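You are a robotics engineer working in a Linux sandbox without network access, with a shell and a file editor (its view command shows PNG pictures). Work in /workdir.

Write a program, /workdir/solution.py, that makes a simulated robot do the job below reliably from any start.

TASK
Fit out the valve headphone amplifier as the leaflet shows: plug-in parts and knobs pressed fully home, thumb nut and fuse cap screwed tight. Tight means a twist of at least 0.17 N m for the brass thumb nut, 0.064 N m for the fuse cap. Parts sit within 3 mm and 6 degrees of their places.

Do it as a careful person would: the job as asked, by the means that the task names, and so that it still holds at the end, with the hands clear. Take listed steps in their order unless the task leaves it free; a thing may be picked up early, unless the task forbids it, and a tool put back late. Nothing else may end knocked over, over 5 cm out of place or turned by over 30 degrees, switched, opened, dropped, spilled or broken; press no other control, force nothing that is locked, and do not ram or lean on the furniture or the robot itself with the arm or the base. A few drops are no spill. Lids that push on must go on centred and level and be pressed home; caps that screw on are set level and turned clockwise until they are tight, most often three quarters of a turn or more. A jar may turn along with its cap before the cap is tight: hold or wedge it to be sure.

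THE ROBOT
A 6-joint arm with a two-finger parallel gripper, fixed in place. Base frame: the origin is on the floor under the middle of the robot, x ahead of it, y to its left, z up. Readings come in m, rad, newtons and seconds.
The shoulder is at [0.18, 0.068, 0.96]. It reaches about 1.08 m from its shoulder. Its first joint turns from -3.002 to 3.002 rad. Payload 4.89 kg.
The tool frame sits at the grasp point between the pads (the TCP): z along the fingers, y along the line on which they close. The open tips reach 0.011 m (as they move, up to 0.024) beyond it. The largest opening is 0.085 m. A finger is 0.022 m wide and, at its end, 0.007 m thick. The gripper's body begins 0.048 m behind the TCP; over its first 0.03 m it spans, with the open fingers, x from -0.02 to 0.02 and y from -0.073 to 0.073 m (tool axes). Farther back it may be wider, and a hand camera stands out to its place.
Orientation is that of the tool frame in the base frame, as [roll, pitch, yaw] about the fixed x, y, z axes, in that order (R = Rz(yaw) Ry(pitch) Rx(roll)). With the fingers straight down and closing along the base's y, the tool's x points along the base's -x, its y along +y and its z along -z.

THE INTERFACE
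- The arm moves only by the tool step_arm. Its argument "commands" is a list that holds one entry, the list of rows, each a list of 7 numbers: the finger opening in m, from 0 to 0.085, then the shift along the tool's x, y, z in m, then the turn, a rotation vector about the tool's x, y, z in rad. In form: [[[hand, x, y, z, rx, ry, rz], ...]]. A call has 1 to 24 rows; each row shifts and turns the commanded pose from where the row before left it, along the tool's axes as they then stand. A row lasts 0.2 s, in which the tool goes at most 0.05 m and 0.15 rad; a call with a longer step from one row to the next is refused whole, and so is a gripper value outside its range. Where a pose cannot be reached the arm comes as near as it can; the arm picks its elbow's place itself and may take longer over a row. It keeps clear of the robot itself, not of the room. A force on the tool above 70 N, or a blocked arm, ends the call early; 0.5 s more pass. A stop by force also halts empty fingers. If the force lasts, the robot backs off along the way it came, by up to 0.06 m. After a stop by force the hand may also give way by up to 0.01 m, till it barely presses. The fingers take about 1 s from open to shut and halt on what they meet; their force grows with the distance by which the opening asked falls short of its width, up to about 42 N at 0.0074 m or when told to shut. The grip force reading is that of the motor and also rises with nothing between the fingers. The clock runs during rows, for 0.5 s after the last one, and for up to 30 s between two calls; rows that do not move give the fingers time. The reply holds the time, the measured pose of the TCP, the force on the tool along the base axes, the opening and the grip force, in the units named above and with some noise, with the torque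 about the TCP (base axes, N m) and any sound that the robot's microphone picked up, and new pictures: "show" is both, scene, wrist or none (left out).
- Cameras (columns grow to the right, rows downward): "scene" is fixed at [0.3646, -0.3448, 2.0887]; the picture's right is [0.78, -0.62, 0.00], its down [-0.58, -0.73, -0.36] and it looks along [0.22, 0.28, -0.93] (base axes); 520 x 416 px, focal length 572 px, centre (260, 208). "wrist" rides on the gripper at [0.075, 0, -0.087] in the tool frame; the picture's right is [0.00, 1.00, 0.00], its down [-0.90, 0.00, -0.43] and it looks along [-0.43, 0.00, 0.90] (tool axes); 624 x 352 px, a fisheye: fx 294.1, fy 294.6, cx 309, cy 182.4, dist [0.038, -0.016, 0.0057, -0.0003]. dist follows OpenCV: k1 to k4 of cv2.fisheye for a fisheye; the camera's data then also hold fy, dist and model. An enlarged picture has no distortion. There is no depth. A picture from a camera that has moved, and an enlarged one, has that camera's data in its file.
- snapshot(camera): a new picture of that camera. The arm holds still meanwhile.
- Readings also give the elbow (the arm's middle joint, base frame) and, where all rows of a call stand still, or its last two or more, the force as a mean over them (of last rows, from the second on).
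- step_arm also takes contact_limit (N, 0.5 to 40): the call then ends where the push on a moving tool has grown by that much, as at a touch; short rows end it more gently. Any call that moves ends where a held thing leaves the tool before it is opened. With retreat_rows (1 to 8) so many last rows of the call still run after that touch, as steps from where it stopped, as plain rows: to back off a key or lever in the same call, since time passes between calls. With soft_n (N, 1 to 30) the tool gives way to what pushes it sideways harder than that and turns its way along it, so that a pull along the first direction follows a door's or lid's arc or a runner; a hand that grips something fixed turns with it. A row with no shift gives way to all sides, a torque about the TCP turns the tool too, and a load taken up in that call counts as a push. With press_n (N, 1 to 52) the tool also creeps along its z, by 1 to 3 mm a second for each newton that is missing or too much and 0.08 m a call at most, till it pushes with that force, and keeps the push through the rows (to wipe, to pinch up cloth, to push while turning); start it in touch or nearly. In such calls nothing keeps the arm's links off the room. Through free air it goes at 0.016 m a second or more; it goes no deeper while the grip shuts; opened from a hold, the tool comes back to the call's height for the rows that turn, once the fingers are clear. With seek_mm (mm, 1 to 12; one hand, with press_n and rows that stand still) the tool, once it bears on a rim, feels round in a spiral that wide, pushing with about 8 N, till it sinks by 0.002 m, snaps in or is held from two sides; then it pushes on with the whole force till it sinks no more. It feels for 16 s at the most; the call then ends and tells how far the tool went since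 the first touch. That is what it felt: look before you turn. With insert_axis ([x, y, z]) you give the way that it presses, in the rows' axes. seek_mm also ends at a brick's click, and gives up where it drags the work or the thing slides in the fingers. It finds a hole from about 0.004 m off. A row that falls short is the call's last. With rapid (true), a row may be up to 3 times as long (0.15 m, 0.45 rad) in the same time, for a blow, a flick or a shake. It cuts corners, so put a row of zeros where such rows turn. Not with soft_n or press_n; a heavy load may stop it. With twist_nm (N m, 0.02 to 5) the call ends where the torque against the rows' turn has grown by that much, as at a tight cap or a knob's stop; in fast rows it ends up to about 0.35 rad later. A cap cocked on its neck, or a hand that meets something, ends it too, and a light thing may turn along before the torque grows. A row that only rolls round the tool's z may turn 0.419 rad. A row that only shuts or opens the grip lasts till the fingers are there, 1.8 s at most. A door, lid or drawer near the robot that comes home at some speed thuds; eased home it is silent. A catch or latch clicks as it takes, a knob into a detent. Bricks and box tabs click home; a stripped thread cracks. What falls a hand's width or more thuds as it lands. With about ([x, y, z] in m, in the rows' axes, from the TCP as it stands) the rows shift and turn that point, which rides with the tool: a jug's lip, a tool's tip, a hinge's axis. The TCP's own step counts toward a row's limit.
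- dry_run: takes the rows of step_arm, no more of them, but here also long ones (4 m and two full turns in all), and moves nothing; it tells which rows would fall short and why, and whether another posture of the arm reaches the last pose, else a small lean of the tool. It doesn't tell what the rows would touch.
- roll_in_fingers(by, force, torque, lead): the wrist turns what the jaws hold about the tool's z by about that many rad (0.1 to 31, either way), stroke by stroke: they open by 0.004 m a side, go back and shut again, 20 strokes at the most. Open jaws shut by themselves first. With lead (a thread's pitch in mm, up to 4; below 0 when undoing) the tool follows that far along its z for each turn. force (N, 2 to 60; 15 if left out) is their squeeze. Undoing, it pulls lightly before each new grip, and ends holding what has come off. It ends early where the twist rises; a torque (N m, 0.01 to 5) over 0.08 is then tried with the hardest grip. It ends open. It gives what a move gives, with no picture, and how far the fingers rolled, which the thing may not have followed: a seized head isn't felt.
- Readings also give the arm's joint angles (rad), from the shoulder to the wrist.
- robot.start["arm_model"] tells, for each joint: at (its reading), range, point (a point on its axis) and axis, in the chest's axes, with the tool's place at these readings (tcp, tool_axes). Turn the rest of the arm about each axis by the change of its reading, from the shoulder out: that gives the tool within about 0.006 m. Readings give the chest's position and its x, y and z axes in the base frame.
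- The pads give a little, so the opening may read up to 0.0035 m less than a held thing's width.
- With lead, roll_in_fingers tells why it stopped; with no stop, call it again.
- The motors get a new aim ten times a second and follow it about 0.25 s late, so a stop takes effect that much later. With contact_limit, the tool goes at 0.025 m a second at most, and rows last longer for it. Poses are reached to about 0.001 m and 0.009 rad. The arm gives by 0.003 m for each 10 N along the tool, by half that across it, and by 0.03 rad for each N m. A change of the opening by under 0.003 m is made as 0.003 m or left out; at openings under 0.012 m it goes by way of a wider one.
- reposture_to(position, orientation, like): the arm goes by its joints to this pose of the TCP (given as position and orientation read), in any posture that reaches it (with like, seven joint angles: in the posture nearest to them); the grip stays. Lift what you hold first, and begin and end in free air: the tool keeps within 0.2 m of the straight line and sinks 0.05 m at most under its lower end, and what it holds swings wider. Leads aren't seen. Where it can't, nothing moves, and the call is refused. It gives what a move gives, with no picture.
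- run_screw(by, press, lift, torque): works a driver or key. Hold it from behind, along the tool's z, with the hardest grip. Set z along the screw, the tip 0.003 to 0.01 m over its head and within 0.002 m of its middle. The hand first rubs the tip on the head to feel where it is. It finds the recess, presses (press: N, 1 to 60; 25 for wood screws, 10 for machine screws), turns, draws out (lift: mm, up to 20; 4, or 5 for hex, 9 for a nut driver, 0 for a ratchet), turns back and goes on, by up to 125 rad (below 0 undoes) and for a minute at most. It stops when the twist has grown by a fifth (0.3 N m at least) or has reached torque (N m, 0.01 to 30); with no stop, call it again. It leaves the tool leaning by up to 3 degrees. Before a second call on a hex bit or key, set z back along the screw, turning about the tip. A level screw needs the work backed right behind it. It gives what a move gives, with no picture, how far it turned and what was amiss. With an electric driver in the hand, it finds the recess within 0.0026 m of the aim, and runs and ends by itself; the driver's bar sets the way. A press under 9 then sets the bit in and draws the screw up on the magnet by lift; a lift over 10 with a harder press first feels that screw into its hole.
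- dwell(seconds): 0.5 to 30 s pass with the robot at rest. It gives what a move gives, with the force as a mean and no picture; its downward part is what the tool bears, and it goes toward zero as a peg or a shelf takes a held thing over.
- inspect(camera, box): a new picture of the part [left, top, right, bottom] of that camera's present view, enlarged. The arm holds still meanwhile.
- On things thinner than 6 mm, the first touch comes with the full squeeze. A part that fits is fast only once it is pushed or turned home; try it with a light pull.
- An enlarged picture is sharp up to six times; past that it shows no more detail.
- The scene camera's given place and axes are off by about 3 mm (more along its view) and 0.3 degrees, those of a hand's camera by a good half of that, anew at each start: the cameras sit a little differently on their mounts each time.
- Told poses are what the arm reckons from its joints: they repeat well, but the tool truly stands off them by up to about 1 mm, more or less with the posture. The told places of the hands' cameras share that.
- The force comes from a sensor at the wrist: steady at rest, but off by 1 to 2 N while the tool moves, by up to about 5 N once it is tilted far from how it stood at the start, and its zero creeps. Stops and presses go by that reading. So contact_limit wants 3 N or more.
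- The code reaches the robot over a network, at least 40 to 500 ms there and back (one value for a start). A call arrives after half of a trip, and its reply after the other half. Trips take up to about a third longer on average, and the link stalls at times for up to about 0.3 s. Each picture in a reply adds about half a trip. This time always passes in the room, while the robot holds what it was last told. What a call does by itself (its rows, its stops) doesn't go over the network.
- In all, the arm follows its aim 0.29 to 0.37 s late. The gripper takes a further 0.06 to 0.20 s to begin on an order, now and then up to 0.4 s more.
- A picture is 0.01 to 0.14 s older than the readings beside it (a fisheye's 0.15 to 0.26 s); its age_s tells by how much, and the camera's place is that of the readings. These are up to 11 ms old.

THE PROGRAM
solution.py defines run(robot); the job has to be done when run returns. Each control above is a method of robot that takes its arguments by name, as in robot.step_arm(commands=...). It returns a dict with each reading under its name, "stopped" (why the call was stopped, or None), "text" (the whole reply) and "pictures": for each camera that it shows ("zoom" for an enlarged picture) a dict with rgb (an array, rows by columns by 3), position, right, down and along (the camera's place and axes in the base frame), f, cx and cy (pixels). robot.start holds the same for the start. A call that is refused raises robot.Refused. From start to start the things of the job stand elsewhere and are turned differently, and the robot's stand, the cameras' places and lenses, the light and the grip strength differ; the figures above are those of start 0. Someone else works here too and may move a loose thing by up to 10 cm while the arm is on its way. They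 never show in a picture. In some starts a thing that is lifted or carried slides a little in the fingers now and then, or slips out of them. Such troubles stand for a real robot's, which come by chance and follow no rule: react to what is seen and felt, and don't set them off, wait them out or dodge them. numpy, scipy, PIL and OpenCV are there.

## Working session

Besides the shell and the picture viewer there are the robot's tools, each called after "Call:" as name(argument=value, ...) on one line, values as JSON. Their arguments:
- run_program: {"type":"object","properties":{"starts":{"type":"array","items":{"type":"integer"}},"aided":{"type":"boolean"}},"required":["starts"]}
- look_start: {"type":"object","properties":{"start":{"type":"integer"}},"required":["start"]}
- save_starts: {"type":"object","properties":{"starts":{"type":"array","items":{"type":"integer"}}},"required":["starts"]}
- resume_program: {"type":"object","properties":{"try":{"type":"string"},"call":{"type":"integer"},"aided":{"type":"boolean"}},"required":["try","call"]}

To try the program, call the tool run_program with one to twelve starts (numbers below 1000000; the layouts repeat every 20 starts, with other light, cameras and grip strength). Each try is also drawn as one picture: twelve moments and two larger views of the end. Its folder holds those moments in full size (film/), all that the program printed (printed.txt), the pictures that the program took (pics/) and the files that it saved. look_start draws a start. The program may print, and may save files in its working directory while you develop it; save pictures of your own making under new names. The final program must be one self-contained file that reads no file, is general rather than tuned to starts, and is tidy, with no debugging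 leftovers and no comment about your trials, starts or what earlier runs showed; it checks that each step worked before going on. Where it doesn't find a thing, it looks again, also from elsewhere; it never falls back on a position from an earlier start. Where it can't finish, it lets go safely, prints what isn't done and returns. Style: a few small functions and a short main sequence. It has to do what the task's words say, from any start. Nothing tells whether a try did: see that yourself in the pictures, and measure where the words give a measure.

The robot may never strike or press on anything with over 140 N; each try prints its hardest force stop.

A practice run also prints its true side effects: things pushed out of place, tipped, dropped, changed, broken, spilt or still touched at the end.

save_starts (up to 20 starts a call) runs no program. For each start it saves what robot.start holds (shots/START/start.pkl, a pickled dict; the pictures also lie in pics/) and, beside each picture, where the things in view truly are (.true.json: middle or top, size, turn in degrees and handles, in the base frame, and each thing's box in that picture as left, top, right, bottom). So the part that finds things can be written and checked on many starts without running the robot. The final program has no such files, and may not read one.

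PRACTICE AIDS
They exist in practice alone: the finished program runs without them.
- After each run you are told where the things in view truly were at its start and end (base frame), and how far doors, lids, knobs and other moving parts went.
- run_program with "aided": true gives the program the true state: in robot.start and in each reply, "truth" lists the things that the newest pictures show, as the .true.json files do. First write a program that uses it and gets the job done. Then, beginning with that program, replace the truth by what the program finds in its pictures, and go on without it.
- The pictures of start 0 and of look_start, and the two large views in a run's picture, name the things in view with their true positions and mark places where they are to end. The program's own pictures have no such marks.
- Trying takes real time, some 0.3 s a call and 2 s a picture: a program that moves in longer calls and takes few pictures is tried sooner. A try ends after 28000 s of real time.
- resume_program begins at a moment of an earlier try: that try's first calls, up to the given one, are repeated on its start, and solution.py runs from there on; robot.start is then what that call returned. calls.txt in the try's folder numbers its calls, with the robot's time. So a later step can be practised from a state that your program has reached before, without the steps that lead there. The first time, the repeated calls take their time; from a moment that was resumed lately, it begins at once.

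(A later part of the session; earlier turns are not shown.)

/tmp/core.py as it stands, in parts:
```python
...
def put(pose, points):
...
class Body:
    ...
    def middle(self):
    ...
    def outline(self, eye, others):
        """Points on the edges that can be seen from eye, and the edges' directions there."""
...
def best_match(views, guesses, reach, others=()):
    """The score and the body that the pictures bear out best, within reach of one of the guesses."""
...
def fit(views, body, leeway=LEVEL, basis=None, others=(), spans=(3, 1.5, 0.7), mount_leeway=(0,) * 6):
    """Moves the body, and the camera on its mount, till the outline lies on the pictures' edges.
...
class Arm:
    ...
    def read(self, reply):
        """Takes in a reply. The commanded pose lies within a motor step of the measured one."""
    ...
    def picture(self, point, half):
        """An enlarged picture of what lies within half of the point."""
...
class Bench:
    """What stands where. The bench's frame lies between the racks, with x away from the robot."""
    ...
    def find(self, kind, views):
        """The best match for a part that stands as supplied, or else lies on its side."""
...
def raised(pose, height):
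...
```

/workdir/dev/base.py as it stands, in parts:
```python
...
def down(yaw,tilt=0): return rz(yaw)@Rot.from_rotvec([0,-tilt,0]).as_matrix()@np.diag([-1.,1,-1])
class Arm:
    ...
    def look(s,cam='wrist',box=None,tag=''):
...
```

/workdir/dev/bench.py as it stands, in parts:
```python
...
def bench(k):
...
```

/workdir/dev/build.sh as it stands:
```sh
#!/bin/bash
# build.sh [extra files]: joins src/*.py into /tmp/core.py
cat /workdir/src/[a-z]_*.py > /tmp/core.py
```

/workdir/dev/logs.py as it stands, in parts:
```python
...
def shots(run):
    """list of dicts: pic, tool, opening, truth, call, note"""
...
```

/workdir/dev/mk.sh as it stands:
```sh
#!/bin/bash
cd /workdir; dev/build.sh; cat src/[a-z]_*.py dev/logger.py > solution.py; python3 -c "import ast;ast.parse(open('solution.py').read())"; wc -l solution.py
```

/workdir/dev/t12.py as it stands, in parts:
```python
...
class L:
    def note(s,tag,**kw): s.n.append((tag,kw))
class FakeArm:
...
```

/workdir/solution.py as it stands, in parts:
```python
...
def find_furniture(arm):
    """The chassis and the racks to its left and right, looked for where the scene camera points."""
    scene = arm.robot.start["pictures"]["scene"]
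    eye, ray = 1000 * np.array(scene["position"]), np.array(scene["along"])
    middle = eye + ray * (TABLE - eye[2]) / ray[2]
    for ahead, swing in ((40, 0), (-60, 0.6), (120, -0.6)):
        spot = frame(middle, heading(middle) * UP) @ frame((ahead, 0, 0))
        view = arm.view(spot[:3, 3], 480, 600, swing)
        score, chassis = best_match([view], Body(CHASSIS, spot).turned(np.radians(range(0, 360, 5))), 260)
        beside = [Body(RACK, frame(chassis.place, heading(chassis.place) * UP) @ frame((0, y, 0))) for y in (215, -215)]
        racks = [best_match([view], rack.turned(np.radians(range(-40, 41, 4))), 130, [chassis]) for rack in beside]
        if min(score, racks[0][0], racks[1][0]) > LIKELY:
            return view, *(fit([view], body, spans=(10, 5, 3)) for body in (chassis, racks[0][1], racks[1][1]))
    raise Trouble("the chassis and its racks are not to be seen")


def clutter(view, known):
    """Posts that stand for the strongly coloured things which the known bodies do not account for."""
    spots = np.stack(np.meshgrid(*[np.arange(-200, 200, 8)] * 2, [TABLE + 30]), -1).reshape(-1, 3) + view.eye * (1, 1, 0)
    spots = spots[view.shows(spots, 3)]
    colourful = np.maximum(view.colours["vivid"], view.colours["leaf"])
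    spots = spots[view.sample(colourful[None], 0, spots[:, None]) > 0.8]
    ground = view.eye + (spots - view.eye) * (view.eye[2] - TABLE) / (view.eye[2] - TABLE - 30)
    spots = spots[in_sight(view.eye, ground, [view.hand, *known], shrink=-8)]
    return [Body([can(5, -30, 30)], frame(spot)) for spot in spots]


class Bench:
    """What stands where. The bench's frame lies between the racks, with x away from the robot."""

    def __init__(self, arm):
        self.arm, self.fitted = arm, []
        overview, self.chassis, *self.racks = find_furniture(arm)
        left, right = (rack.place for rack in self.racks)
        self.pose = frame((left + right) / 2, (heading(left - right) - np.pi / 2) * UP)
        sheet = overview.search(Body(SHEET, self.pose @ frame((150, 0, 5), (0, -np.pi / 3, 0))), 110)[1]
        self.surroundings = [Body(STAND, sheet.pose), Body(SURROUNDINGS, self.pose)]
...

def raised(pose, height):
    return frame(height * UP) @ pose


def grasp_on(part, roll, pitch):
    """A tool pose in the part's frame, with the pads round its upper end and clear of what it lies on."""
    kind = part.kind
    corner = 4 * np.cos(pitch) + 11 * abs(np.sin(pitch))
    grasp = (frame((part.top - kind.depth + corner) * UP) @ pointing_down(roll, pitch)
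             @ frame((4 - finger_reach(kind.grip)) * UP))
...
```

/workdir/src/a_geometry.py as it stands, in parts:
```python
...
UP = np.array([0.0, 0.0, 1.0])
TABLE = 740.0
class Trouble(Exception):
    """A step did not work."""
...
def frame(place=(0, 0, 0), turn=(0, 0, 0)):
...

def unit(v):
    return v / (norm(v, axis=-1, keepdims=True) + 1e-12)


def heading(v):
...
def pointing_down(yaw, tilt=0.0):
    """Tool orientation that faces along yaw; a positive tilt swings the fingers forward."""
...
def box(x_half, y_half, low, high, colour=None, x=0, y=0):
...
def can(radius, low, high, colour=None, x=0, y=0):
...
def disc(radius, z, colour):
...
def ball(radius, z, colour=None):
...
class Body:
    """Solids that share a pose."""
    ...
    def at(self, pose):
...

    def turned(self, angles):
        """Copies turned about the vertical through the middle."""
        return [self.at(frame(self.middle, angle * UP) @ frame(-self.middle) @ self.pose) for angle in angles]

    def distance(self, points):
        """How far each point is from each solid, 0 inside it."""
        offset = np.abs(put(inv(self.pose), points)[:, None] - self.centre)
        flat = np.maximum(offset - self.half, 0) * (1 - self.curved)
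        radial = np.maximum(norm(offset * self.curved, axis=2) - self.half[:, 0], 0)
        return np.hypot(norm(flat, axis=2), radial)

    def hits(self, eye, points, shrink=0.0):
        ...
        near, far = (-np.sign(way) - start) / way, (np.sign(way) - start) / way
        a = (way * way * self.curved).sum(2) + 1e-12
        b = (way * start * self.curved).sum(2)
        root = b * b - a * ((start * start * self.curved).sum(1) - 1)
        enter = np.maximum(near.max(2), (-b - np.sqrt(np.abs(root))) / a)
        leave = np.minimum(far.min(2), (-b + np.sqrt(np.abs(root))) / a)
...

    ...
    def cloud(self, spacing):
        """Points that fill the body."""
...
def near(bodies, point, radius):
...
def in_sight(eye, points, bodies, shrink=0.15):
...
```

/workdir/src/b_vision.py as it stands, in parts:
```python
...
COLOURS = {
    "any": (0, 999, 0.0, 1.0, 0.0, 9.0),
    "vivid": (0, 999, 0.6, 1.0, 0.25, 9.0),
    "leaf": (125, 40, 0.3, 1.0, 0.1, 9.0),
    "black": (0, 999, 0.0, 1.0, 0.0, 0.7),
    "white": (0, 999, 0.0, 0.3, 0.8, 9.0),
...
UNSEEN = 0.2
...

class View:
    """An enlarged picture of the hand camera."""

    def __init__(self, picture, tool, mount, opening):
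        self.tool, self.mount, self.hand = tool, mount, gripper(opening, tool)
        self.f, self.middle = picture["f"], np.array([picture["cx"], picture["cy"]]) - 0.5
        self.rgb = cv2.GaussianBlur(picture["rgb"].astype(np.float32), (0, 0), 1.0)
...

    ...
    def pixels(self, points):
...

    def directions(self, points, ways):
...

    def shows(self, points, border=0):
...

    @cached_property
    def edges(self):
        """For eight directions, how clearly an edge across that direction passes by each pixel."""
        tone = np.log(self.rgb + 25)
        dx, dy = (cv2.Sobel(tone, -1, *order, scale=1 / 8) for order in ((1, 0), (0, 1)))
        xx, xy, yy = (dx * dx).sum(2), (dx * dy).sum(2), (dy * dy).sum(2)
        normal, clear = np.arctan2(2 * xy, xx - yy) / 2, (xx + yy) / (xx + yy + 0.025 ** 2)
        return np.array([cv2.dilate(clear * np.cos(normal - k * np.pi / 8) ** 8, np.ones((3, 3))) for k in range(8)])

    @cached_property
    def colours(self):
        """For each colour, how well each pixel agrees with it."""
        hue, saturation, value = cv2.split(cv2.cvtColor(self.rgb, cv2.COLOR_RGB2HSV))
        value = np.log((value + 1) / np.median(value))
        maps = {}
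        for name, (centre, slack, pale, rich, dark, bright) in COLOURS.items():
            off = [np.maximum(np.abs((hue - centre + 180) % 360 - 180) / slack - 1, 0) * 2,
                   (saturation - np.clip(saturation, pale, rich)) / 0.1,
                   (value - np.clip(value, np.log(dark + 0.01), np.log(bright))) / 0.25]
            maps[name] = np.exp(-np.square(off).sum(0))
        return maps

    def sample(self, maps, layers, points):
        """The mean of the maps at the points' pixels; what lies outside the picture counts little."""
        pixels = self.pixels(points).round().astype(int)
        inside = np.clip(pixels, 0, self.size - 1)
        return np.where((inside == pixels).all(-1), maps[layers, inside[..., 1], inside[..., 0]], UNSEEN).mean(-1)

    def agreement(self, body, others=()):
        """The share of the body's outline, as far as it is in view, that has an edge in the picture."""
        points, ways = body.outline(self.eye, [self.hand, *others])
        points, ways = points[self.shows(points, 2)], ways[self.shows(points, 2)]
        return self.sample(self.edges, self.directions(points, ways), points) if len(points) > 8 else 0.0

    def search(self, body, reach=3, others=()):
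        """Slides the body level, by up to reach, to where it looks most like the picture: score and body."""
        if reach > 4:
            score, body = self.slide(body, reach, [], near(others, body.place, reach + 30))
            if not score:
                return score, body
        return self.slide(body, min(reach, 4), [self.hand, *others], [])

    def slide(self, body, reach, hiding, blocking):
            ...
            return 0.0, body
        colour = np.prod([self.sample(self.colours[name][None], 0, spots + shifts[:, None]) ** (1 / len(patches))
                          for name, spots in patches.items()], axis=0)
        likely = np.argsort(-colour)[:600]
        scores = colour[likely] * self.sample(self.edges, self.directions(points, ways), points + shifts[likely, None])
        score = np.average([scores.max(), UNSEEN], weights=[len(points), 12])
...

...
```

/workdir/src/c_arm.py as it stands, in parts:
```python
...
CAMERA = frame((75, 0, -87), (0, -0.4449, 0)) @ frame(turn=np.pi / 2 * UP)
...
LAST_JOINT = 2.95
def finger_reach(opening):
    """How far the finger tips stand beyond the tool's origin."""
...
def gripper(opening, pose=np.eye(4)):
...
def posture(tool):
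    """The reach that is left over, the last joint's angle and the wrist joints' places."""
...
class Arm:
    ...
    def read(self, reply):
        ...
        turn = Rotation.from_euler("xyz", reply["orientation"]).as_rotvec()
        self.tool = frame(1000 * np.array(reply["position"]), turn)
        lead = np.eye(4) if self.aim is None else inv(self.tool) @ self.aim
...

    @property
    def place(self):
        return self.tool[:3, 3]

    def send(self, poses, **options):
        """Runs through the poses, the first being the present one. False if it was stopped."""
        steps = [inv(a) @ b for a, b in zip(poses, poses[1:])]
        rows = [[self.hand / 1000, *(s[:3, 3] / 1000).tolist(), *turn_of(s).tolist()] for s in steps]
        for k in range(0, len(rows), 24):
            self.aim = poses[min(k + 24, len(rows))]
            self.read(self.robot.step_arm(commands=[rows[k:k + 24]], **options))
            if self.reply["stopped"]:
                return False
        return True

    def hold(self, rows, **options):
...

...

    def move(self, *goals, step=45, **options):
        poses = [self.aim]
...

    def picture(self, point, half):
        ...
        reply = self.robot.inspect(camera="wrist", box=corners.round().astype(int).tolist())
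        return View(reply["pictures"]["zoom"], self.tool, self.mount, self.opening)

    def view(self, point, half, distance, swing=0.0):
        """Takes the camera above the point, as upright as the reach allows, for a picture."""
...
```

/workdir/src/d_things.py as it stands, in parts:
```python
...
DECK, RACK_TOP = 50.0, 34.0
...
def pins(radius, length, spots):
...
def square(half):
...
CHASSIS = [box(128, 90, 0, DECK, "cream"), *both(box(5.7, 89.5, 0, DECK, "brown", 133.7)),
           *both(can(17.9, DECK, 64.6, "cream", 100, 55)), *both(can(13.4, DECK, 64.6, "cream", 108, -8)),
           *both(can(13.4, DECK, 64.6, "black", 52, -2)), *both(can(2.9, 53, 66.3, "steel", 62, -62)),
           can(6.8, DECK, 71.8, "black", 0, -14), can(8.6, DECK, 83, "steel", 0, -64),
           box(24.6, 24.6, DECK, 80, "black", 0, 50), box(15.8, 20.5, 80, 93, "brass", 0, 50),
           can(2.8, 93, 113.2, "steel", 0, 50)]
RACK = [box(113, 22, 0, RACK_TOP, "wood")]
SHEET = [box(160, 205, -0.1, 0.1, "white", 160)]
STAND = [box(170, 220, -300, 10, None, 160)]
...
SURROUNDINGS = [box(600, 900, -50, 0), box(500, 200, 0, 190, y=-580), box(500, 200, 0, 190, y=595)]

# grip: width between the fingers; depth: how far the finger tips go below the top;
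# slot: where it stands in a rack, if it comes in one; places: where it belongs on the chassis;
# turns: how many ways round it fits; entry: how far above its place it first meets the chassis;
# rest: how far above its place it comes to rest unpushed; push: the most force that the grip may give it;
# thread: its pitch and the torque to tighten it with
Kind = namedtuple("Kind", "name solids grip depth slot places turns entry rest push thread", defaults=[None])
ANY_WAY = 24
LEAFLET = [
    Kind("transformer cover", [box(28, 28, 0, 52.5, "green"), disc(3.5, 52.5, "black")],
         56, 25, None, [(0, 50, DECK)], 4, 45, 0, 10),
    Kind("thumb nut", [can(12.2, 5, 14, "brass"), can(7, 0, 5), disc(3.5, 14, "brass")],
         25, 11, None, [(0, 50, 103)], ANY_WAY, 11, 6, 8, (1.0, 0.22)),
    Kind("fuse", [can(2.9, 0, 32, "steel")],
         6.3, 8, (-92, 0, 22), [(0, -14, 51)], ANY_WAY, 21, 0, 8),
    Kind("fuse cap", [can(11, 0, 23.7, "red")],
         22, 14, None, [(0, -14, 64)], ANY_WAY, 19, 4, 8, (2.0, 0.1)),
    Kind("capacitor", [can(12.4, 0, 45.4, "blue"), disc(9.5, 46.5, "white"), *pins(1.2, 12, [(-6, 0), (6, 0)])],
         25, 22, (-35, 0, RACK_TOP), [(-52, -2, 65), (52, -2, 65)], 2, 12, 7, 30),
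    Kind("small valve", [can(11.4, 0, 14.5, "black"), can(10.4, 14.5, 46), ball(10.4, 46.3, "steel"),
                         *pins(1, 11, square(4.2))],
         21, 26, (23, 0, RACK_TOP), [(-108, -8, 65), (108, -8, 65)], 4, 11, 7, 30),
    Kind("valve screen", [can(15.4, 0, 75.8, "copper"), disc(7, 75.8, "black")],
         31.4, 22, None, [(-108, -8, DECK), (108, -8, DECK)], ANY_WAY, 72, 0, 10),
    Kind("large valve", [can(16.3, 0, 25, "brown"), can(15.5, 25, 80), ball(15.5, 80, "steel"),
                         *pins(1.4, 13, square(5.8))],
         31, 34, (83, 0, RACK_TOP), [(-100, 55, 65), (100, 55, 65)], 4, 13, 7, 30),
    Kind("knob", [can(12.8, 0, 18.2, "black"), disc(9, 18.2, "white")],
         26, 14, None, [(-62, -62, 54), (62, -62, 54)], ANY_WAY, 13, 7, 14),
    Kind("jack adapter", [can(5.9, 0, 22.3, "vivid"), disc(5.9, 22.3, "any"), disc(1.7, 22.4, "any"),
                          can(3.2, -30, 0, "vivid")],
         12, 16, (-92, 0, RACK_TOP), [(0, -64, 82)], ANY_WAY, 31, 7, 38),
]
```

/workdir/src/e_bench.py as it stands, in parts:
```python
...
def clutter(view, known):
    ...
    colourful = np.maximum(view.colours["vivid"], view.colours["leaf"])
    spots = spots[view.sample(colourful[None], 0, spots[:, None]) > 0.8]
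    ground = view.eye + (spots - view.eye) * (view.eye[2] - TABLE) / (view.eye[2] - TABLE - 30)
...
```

```bash
cd /workdir/dev; python3 rv.py 014_start62 240 246 | cut -c1-200; python3 - <<'E'
from rv import *
for s in shots('014_start62'):
    if 238<s['call']<262: print(s['call'],[(t['centre'],t['tilt']) for t in s['truth'] if t['name']=='control knob'])
E
cat > mem.py <<'E'
from logs import *
import time,resource
exec(open('t12.py').read().split('def one')[0].split('import Pool')[1])
cv2.setNumThreads(1); C.LOG=L(); C.LOG.n=[]
a=FakeArm(sys.argv[1]); a.S=None
print('before',resource.getrusage(0).ru_maxrss//1024); t0=time.process_time()
import cProfile,pstats
pr=cProfile.Profile(); pr.enable(); b=C.Bench(a); pr.disable()
print('peak MB',resource.getrusage(0).ru_maxrss//1024,'cpu',time.process_time()-t0)
pstats.Stats(pr).sort_stats('tottime').print_stats(8)
E
python3 mem.py 010_start20 | cut -c1-150
```

```text
240 step 3 {} t 684.3 [757.2 -59.6 871.1] F [0.3, -0.6, 0.3] w 38.1  
241 inspect
    note done {'name': 'knob', 'score': np.float32(0.899314), 'after': np.float32(0.9056987), 'dz': -0.39}
    note plan {'name': 'knob', 'cost': 24.87}
242 step 19 {} t 693.1 [ 694.9 -395.7  815.3] F [0.0, -1.0, 1.1] w 38.1  
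243 inspect
    note pick {'name': 'knob', 'score': np.float32(0.88442725)}
    note fitted {}
244 step 2 {} t 694.6 [ 696.  -397.4  789.7] F [-0.1, -0.6, 1.1] w 38.1  
245 step 2 {'contact_limit': 6} t 696.5 [ 695.9 -397.3  767.4] F [0.1, -0.5, 1.0] w 38.1  
246 step 3 {} t 698.4 [ 695.8 -397.3  767.4] F [0.3, -0.7, 1.3] w 0.0  
    note trouble {'name': 'knob', 'what': 'it is not in the fingers'}
241 [([0.758, -0.06, 0.803], 0), ([0.697, -0.398, 0.749], 0)]
243 [([0.758, -0.06, 0.803], 0), ([0.697, -0.398, 0.749], 0)]
250 [([0.758, -0.06, 0.803], 0), ([0.601, -0.393, 0.749], 0)]
252 [([0.758, -0.06, 0.803], 0), ([0.601, -0.393, 0.749], 0)]
254 [([0.758, -0.06, 0.803], 0), ([0.601, -0.393, 0.749], 0)]
256 [([0.758, -0.06, 0.803], 0), ([0.601, -0.393, 0.749], 0)]
258 [([0.758, -0.06, 0.803], 0), ([0.601, -0.393, 0.749], 0)]
260 [([0.758, -0.06, 0.803], 0), ([0.601, -0.393, 0.749], 0)]
before 110
peak MB 559 cpu 33.016238034
         5346324 function calls (5346113 primitive calls) in 32.362 seconds

   Ordered by: internal time
   List reduced from 342 to 8 due to restriction <8>

   ncalls  tottime  percall  cumtime  percall filename:lineno(function)
   236074    8.705    0.000    8.705    0.000 {method 'reduce' of 'numpy.ufunc' objects}
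    20860    3.634    0.000    6.610    0.000 /tmp/core.py:237(pixels)
    70735    2.934    0.000    2.942    0.000 /tmp/core.py:33(put)
     2771    2.633    0.001   30.854    0.011 /tmp/core.py:292(slide)
     7911    2.255    0.000   14.128    0.002 /tmp/core.py:272(sample)
    21838    1.774    0.000    4.994    0.000 /tmp/core.py:138(hits)
     8937    1.460    0.000    3.481    0.000 /tmp/core.py:131(distance)
```

```bash
cd /workdir; cp -r src dev/src_v1; python3 - <<'E'
s=open('src/b_vision.py').read()
old=s[s.index("    @cached_property\n    def edges"):s.index("    def search(self")]
new='''    @cached_property
    def edges(self):
        """For eight directions, how clearly an edge across that direction passes by each pixel."""
        tone = np.log(self.rgb + 25)
        dx, dy = (cv2.Sobel(tone, -1, *order, scale=1 / 8) for order in ((1, 0), (0, 1)))
        xx, xy, yy = (dx * dx).sum(2), (dx * dy).sum(2), (dy * dy).sum(2)
        normal, clear = np.arctan2(2 * xy, xx - yy) / 2, (xx + yy) / (xx + yy + 0.025 ** 2)
        return packed(cv2.dilate(clear * np.cos(normal - k * np.pi / 8) ** 8, np.ones((3, 3))) for k in range(8))

    @cached_property
    def colours(self):
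        """For each colour, how well each pixel agrees with it."""
        hue, saturation, value = cv2.split(cv2.cvtColor(self.rgb, cv2.COLOR_RGB2HSV))
        value = np.log((value + 1) / np.median(value))

        def likeness(centre, slack, pale, rich, dark, bright):
            return np.exp(-(np.maximum(np.abs((hue - centre + 180) % 360 - 180) / slack - 1, 0) * 2) ** 2
                          - ((saturation - np.clip(saturation, pale, rich)) / 0.1) ** 2
                          - ((value - np.clip(value, np.log(dark + 0.01), np.log(bright))) / 0.25) ** 2)

        return {name: packed([likeness(*ranges)]) for name, ranges in COLOURS.items()}

    def sample(self, maps, layers, points, shifts=np.zeros((1, 3))):
        """For each shift of the points, the mean of the maps at their pixels."""
        camera = inv(self.tool @ self.mount)
        seen = np.float32(put(camera, points).T)[:, None] + np.float32(camera[:3, :3] @ shifts.T)[..., None]
        scale = self.f / np.maximum(seen[2], 1)
        column, row = (np.clip(seen[k] * scale + float(self.middle[k] + 1.5), 0, int(self.size[k] + 1)).astype(int)
                       for k in range(2))
        return maps[layers, row, column].mean(-1) / 255

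    def support(self, body, others=()):
        """The share of the body's outline in view that has an edge in the picture, and that outline's length."""
        points, ways = body.outline(self.eye, [self.hand, *others])
        points, ways = points[self.shows(points, 2)], ways[self.shows(points, 2)]
        if len(points) < 9:
            return 0.0, 0
        return self.sample(self.edges, self.directions(points, ways), points)[0], len(points)

    def agreement(self, body, others=()):
        return self.support(body, others)[0]

'''
s=s.replace(old,new)
s=s.replace('''class View:
''','''def packed(maps):
    """Maps of values from 0 to 1 as bytes, with a border that stands for all that lies outside the picture."""
    return np.array([np.uint8(255 * np.pad(layer, 1, constant_values=UNSEEN)) for layer in maps])


class View:
''')
s=s.replace('''self.sample(self.colours[name][None], 0, spots + shifts[:, None]) ** (1 / len(patches))''','''self.sample(self.colours[name], 0, spots, shifts) ** (1 / len(patches))''')
s=s.replace('''points + shifts[likely, None])''','''points, shifts[likely])''')
s=s.replace('''self.f, self.middle = picture["f"],''','''self.f, self.middle = float(picture["f"]),''')
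open('src/b_vision.py','w').write(s)
s=open('src/e_bench.py').read()
s=s.replace("view.sample(colourful[None], 0, spots[:, None])","view.sample(colourful, 0, np.zeros((1, 3)), spots)")
open('src/e_bench.py','w').write(s)
E
dev/mk.sh; cd dev; python3 mem.py 010_start20 | cut -c1-150
```

```text
928 solution.py
before 110
peak MB 234 cpu 17.220725732000002
         5359995 function calls (5359784 primitive calls) in 16.589 seconds

   Ordered by: internal time
   List reduced from 357 to 8 due to restriction <8>

   ncalls  tottime  percall  cumtime  percall filename:lineno(function)
   228081    5.098    0.000    5.098    0.000 {method 'reduce' of 'numpy.ufunc' objects}
     7915    1.753    0.000    2.643    0.000 /tmp/core.py:277(sample)
    21838    1.600    0.000    4.669    0.000 /tmp/core.py:138(hits)
     8937    1.380    0.000    3.249    0.000 /tmp/core.py:131(distance)
       63    0.992    0.016    1.001    0.016 /tmp/core.py:262(<genexpr>)
       98    0.374    0.004    0.396    0.004 /tmp/core.py:270(likeness)
```

```bash
cd /workdir; python3 - <<'E'
s=open('src/a_geometry.py').read()
s=s.replace('''    def distance(self, points):
        """How far each point is from each solid, 0 inside it."""
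        offset = np.abs(put(inv(self.pose), points)[:, None] - self.centre)
        flat = np.maximum(offset - self.half, 0) * (1 - self.curved)
        radial = np.maximum(norm(offset * self.curved, axis=2) - self.half[:, 0], 0)
        return np.hypot(norm(flat, axis=2), radial)
''','''    def distance(self, points):
        """How far each point is from each solid, 0 inside it."""
        offset = np.abs(put(inv(self.pose), points)[:, None] - self.centre)
        flat = np.maximum(offset - self.half, 0) * (1 - self.curved)
        radial = np.maximum(np.sqrt(dot(offset, offset * self.curved)) - self.half[:, 0], 0)
        return np.sqrt(dot(flat, flat) + radial ** 2)
''')
s=s.replace('''        a = (way * way * self.curved).sum(2) + 1e-12
        b = (way * start * self.curved).sum(2)
        root = b * b - a * ((start * start * self.curved).sum(1) - 1)
''','''        a, b = dot(way, way * self.curved) + 1e-12, dot(way, start * self.curved)
        root = b * b - a * (dot(start, start * self.curved) - 1)
''')
s=s.replace('''def unit(v):''','''def raised(pose, height):
    return frame(height * UP) @ pose


def dot(a, b):
    return (a * b) @ np.ones(3)


def unit(v):''')
s=s.replace('''    def turned(self, angles):
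        """Copies turned about the vertical through the middle."""
        return [self.at(frame(self.middle, angle * UP) @ frame(-self.middle) @ self.pose) for angle in angles]
''','''    @property
    def lying(self):
        return abs(self.pose[2, 2]) < 0.9

    @property
    def round(self):
        return bool(self.curved[0, 0])

    def turned(self, degrees):
        """Copies turned about the vertical through the middle."""
        return [self.at(frame(self.middle, angle * UP) @ frame(-self.middle) @ self.pose)
                for angle in np.radians(degrees)]
''')
open('src/a_geometry.py','w').write(s)

s=open('src/c_arm.py').read()
old=s[s.index("    def view(self"):]
new='''    def rise(self):
        self.move(raised(self.aim, max(0, TABLE + 240 - self.place[2])))

    def view(self, point, half, distance, swing=0.0, slant=-0.17):
        """Takes the camera above the point, as upright as the reach allows, for a picture."""
        for tilt in np.arange(0, 0.8, 0.1):
            tool = pointing_down(heading(point) + swing, tilt * np.cos(swing))
            tool[:3, 3] = point - put(tool @ CAMERA, (0, slant * distance, distance))
            if posture(tool)[0] > 15:
                break
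        self.move(tool)
        return self.picture(point, half)
'''
s=s.replace(old,new)
s=s.replace('''    def move(self, *goals''','''    def press(self, force, rows, **options):
        """Pushes straight down."""
        self.hold(rows, press_n=force, insert_axis=(-self.aim[2, :3]).tolist(), **options)

    def move(self, *goals''')
open('src/c_arm.py','w').write(s)

s=open('src/d_things.py').read()
old=s[s.index("# grip: width"):]
new='''# grip: width between the fingers; depth: how far the finger tips go below the top;
# slot: where it stands in a rack, if it comes in one; places: where it belongs on the chassis;
# turns: how many ways round it fits; entry: how far above its place it first meets the chassis;
# sunk: below this height over its place it has found the way in; push: the most force that the grip may give it;
# thread: its pitch and the torque to tighten it with
Kind = namedtuple("Kind", "name solids grip depth slot places turns entry sunk push thread", defaults=[None])
ANY_WAY = 24
LEAFLET = [
    Kind("transformer cover", [box(28, 28, 0, 52.5, "green"), disc(3.5, 52.5, "black"), box(26, 26, -0.1, 0.1, "any")],
         56, 25, None, [(0, 50, DECK)], 4, 45, 4, 10),
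    Kind("thumb nut", [can(12.2, 5, 14, "brass"), can(7, 0, 5, "brass"), disc(3.5, 14, "brass"), disc(3.5, 0, "any")],
         25, 11, None, [(0, 50, 103)], ANY_WAY, 11, 8.5, 8, (1.0, 0.22)),
    Kind("fuse", [can(2.9, 0, 32, "steel")],
         6.3, 8, (-92, 0, 22), [(0, -14, 51)], ANY_WAY, 21, 5, 8),
    Kind("fuse cap", [can(11, 0, 23.7, "red"), disc(7.5, 0, "any")],
         22, 14, None, [(0, -14, 64)], ANY_WAY, 19, 7, 8, (2.0, 0.1)),
    Kind("capacitor", [can(12.4, 0, 45.4, "blue"), disc(9.5, 46.5, "white"), *pins(1.2, 12, [(-6, 0), (6, 0)])],
         25, 22, (-35, 0, RACK_TOP), [(-52, -2, 65), (52, -2, 65)], 2, 12, 8, 30),
    Kind("small valve", [can(11.4, 0, 14.5, "black"), can(10.4, 14.5, 46), ball(10.4, 46.3, "steel"),
                         *pins(1, 11, square(4.2))],
         21, 26, (23, 0, RACK_TOP), [(-108, -8, 65), (108, -8, 65)], 4, 11, 8, 30),
    Kind("valve screen", [can(15.4, 0, 75.8, "copper"), disc(7, 75.8, "black"), disc(14, 0, "any")],
         31.4, 22, None, [(-108, -8, DECK), (108, -8, DECK)], ANY_WAY, 72, 5, 10),
    Kind("large valve", [can(16.3, 0, 25, "brown"), can(15.5, 25, 80), ball(15.5, 80, "steel"),
                         *pins(1.4, 13, square(5.8))],
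         31, 34, (83, 0, RACK_TOP), [(-100, 55, 65), (100, 55, 65)], 4, 13, 9.5, 30),
    Kind("knob", [can(12.8, 0, 18.2, "black"), disc(9, 18.2, "white"), disc(3.2, 0, "any")],
         26, 14, None, [(-62, -62, 54), (62, -62, 54)], ANY_WAY, 13, 6, 14),
    Kind("jack adapter", [can(5.9, 0, 22.3, "vivid"), disc(5.9, 22.3, "any"), disc(1.7, 22.4, "any"),
                          can(3.2, -30, 0, "vivid")],
         12, 16, (-92, 0, RACK_TOP), [(0, -64, 82)], ANY_WAY, 31, 20, 38),
]


def upside_down(part):
    return frame(part.top * UP, (np.pi, 0, 0))


def on_its_side(part):
    return frame(part.half[0, 0] * UP, (0, np.pi / 2, 0)) @ frame(-part.centre[0])


def ways_to_rest(part, spot, step):
    """The part in each pose in which it could rest on the spot, turned in steps of so many degrees."""
    turns = [0] if part.round else range(0, 90, step)
    return [*part.at(spot).turned(turns), *part.at(spot @ upside_down(part)).turned(turns),
            *part.at(spot @ on_its_side(part)).turned(range(0, 360, step))]
'''
s=s.replace(old,new)
open('src/d_things.py','w').write(s)
E
cat > src/e_bench.py <<'E'


# ---------------------------------------------------------------- the bench

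LIKELY, SURE = 0.38, 0.6
SURVEY = [(-110, 240), (120, 240), (120, 0), (120, -240), (-110, -240), (-110, 0)]
TILES = list(product(range(-200, 201, 100), range(-300, 301, 100), [0]))


def find_furniture(arm):
    """The chassis and the racks to its left and right, looked for where the scene camera points."""
    scene = arm.robot.start["pictures"]["scene"]
    eye, ray = 1000 * np.array(scene["position"]), np.array(scene["along"])
    middle = eye + ray * (TABLE - eye[2]) / ray[2]
    for ahead, swing in ((40, 0), (-60, 0.6), (120, -0.6)):
        spot = frame(middle, heading(middle) * UP) @ frame((ahead, 0, 0))
        view = arm.view(spot[:3, 3], 480, 600, swing)
        score, chassis = best_match([view], Body(CHASSIS, spot).turned(range(0, 360, 5)), 260)
        beside = [frame(chassis.place, heading(chassis.place) * UP) @ frame((0, y, 0)) for y in (215, -215)]
        racks = [best_match([view], Body(RACK, pose).turned(range(-40, 41, 4)), 130, [chassis]) for pose in beside]
        if min(score, racks[0][0], racks[1][0]) > LIKELY:
            return view, *(fit([view], body, spans=(10, 5, 3)) for body in (chassis, racks[0][1], racks[1][1]))
    raise Trouble("the chassis and its racks are not to be seen")


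def clutter(view, known):
    """Posts that stand for the strongly coloured things which the known bodies do not account for."""
    ticks = np.arange(-200, 200, 8)
    spots = np.array(list(product(ticks + view.eye[0], ticks + view.eye[1], [TABLE + 30])))
    spots = spots[view.shows(spots, 3)]
    colourful = np.maximum(view.colours["vivid"], view.colours["leaf"])
    spots = spots[view.sample(colourful, 0, np.zeros((1, 3)), spots) > 0.8]
    ground = view.eye + (spots - view.eye) * (view.eye[2] - TABLE) / (view.eye[2] - TABLE - 30)
    spots = spots[in_sight(view.eye, ground, [view.hand, *known], shrink=-8)]
    return [Body([can(5, -30, 30)], frame(spot)) for spot in spots]


def evidence(views, body, others):
    """Grows with each piece of the outline that the pictures show, and falls with each that they do not."""
    return sum((share - 0.45) * length for share, length in (view.support(body, others) for view in views))


class Bench:
    """What stands where. The bench's frame lies between the racks, with x away from the robot."""

    def __init__(self, arm):
        self.arm, self.fitted, self.loose = arm, [], []
        overview, self.chassis, *self.racks = find_furniture(arm)
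        left, right = (rack.place for rack in self.racks)
        self.pose = frame((left + right) / 2, (heading(left - right) - np.pi / 2) * UP)
        sheet = overview.search(Body(SHEET, self.pose @ frame((150, 0, 5), (0, -np.pi / 3, 0))), 110)[1]
        self.surroundings = [Body(STAND, sheet.pose), Body(SURROUNDINGS, self.pose)]
        self.take_stock(self.as_supplied)

    def things(self, but=None):
        return [body for body in (self.chassis, *self.racks, *self.fitted, *self.loose) if body is not but]

    def obstacles(self, but=None):
        return self.things(but) + self.surroundings + self.clutter

    def missing(self, kind):
        return len(kind.places) - sum(part.kind is kind for part in self.fitted + self.loose)

    def move_chassis(self, pose):
        change = pose @ inv(self.chassis.pose)
        for body in (self.chassis, *self.fitted):
            body.pose = change @ body.pose
        return change

    def look_round(self, swing):
        """Pictures of the whole bench. They also tell the furniture's poses and how the camera sits."""
        arm = self.arm
        views = [arm.view(put(self.pose, (x, y, 0)), 170, 380, swing) for x, y in SURVEY]
        close = [arm.view(self.chassis.place + 55 * UP, 165, 245, side) for side in (-1.5, 1.5)]
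        self.move_chassis(best_match(close, self.chassis.turned(range(-30, 31, 5)), 110)[1].pose)
        self.move_chassis(fit(views + close, self.chassis, others=self.fitted, spans=(6, 3, 1.5, 1, 0.7),
                              mount_leeway=(2, 2, 3, 0.004, 0.004, 0.004)).pose)
        arm.mount = views[0].mount
        self.racks = [fit(views, rack, others=[self.chassis]) for rack in self.racks]
        return views

    def take_stock(self, expected, swing=0.0):
        """Finds the parts that are not fitted yet, the big ones first: where they are expected, else anywhere."""
        views, self.loose = self.look_round(swing), []
        kinds = [kind for kind in sorted(LEAFLET, key=lambda kind: -kind.grip) for _ in kind.places]
        for kind in kinds:
            score, part = best_match(views, *expected(kind), self.things()) if self.missing(kind) else (0, None)
            LOG.note("found", name=kind.name, score=score, pose=part and part.pose)  # DEV
            self.loose += [part] if score > 0.45 else []
        for kind in kinds:
            part = self.hunt(kind, views) if self.missing(kind) else None
            self.loose += [part] if part else []
        known = self.things() + self.surroundings[:1]
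        self.clutter = [post for view in views for post in clutter(view, known)
                        if self.surroundings[1].distance(post.place[None]).min() > 0]

    def as_supplied(self, kind):
        """The poses to try for a part that stands in its rack or on the table, and how far round them to look."""
        part = Body(kind.solids, np.eye(4), kind)
        if kind.slot:
            return [part.at(rack.pose @ frame(kind.slot, np.pi / 2 * UP)) for rack in self.racks], 5
        turns = [0] if part.round else range(0, 90, 10)
        return [guess for tile in TILES for guess in part.at(self.pose @ frame(tile)).turned(turns)], 72

    def hunt(self, kind, views):
        """Looks for a part in any pose on the table, the racks and the chassis, and examines the likeliest finds."""
        part, others = Body(kind.solids, np.eye(4), kind), self.things()
        spots = [self.pose @ frame(tile) for tile in TILES]
        spots += [rack.pose @ frame((x, 0, RACK_TOP)) for rack in self.racks for x in (-80, 0, 80)]
        spots += [self.chassis.pose @ frame((x, y, DECK)) for x in (-90, 0, 90) for y in (-45, 45)]
        finds = [(*best_match(views, ways_to_rest(part, spot, 30), 72, others + self.surroundings), spot[2, 3])
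                 for spot in spots]
        homes = [raised(self.chassis.pose @ frame(place), height) for place in kind.places[self.count(kind):]
                 for height in range(0, kind.entry, 4)]
        homes += [guess.pose for guess in self.as_supplied(kind)[0] if kind.slot]
        finds += [(*best_match(views, [part.at(pose) for pose in homes], 4, others), None)]
        for _, guess, level in sorted(finds, key=lambda find: -find[0])[:8]:
            seen = self.examine(guess, level)
            if seen:
                return seen

    def count(self, kind):
        return sum(part.kind is kind for part in self.fitted)

    def examine(self, guess, level):
        """Measures a part that rests at this level from three sides. None if it is not there."""
        views = [self.arm.view(guess.middle, guess.top / 2 + 45, 360, swing, 0.1) for swing in (-1.5, 0, 1.5)]
        others = near(self.things(), guess.middle, 150)
        ways = ways_to_rest(guess, frame((*guess.middle[:2], level)), 15) if level else [guess]
        matches = sorted((best_match(views, [way], 15 if level else 4) for way in ways), key=lambda match: -match[0])
        fits = [fit(views, body, (20, 20, 3, 0.05, 0.05, 0.3), frame(body.middle), others) for _, body in matches[:8]]
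        rolls = np.radians(range(0, 360 // guess.kind.turns, 3)) if guess.round and guess.kind.turns < ANY_WAY else [0]
        part = max((body.at(body.pose @ frame(turn=roll * UP)) for body in fits for roll in rolls),
                   key=lambda body: evidence(views, body, others))
        score = np.mean([view.search(part, 0.1, others)[0] for view in views])
        LOG.note("examined", name=guess.kind.name, score=score, pose=part.pose, guess=guess.pose, level=level, mount=self.arm.mount)  # DEV
        return part if score > 0.5 else None
E
cat > src/f_plan.py <<'E'


# ---------------------------------------------------------------- planning

ROLLS = np.arange(ANY_WAY) * 2 * np.pi / ANY_WAY
PITCHES = np.radians([0, 7, 14, 21, 30, 38, 45, 52, 60, 75, 90])
SLACK = 12
COLLISION = 1000

# grasp: the tool's pose in the part's frame; target: the pose that the part is to have
Move = namedtuple("Move", "cost part grasp target")


def grasps(part):
    """Tool poses in the part's frame, with the pads round one of its ends and clear of what it lies on."""
    kind = part.kind
    rolls = heading(part.pose[2]) + ROLLS[::ANY_WAY // 2] if part.lying else ROLLS[::1 if part.round else ANY_WAY // 4]
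    for roll, pitch in product(rolls, {*PITCHES, *-PITCHES}):
        along = part.top - kind.depth + 4 * np.cos(pitch) + 11 * abs(np.sin(pitch))
        aside = 0 if part.upright else max(0, 4 * abs(np.sin(pitch)) + 11 * np.cos(pitch) + 2 - part.half[0, 0])
        grasp = (frame(turn=roll * UP) @ frame((-np.sign(pitch) * aside, 0, along)) @ pointing_down(0, pitch)
                 @ frame((4 - finger_reach(kind.grip)) * UP))
        yield grasp if part.pose[2, 2] > -0.9 else upside_down(part) @ grasp


def gaps(tool, points, bodies):
    """How near the points that ride with the tool, or the wrist, come to each solid."""
    points, wrist = put(tool, points), posture(tool)[2]
    return np.concatenate([np.minimum(body.distance(points).min(0), body.distance(wrist).min(0) - 65) for body in bodies])


def lean(tool, most):
    """The cost of a tool's tilt. The fingers have to close level."""
    tilt = np.arccos(min(1, -tool[2, 2]))
    return 75 * tilt ** 2 if tilt < most and abs(tool[2, 1]) < 0.2 else np.inf


def awkwardness(tool, hand, bodies):
    """How ill a tool pose suits the arm and how near the hand, given as points, comes to the bodies."""
    spare, roll, _ = posture(raised(tool, 50))
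    if spare < 0 or abs(roll) > LAST_JOINT - 0.1:
        return np.inf
    room = gaps(tool, hand, bodies)
    return COLLISION * (room <= 0).sum() + 100 * np.exp(-room.clip(0) / 3).sum() + 30 * np.exp(-spare / 20) + 0.3 * roll ** 2


def plan(bench, part, target, turns=ANY_WAY, most_tilt=1.15):
    """The grasp that best suits both the part's present pose and its target, in one of so many turns."""
    hand, costs = gripper(part.kind.grip + SLACK).cloud(10), {}
    here, there = (near(bench.obstacles(but=part), pose[:3, 3], 300) for pose in (part.pose, target))

    def cost(tool, bodies):
        key = (tool.round(2) + 0).tobytes()
        if key not in costs:
            costs[key] = awkwardness(tool, hand, bodies)
        return costs[key]

    targets = [target @ frame(turn=roll * UP) for roll in ROLLS[::ANY_WAY // turns]]
    moves = [Move(lean(part.pose @ grasp, 1.15) + lean(turned @ grasp, most_tilt), part, grasp, turned)
             for grasp, turned in product(grasps(part), targets)]
    best = Move(np.inf, part, None, None)
    for move in sorted(moves, key=lambda move: move.cost):
        if move.cost >= best.cost:
            break
        total = move.cost + cost(part.pose @ move.grasp, here) + cost(move.target @ move.grasp, there)
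        best = move._replace(cost=total) if total < best.cost else best
    return best


def free_spots(bench, part):
    """The three roomiest spots on the near side of the table, each facing the robot."""
    spots = put(bench.pose, list(product((-185, -160), range(-280, 281, 40), [0])))
    room = np.min([body.distance(spots + 60 * UP).min(1) for body in bench.things(but=part) + bench.clutter], axis=0)
    return [frame(spot, heading(-spot) * UP) for spot in spots[np.argsort(-room)[:3]]]


def next_move(bench, kind):
    """The move that fits a part of this kind and True; else one that puts it down handier and False."""
    parts = [part for part in bench.loose if part.kind is kind]
    if not parts:
        raise Trouble("it is not to be seen")
    home = bench.chassis.pose @ frame(bench.free_place(kind))
    best = min((plan(bench, part, home, kind.turns, 0.03 if kind.thread else 1.15) for part in parts), key=lambda m: m.cost)
    if best.cost < COLLISION:
        return best, True
    for rest in [on_its_side(parts[0])] if kind.slot else [np.eye(4), on_its_side(parts[0])]:
        aside = min((plan(bench, part, spot @ rest) for part in parts for spot in free_spots(bench, part)), key=lambda m: m.cost)
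        if aside.cost < COLLISION:
            return aside, False
    raise Trouble("it is not to be reached")
E
```

```text
(no output)
```

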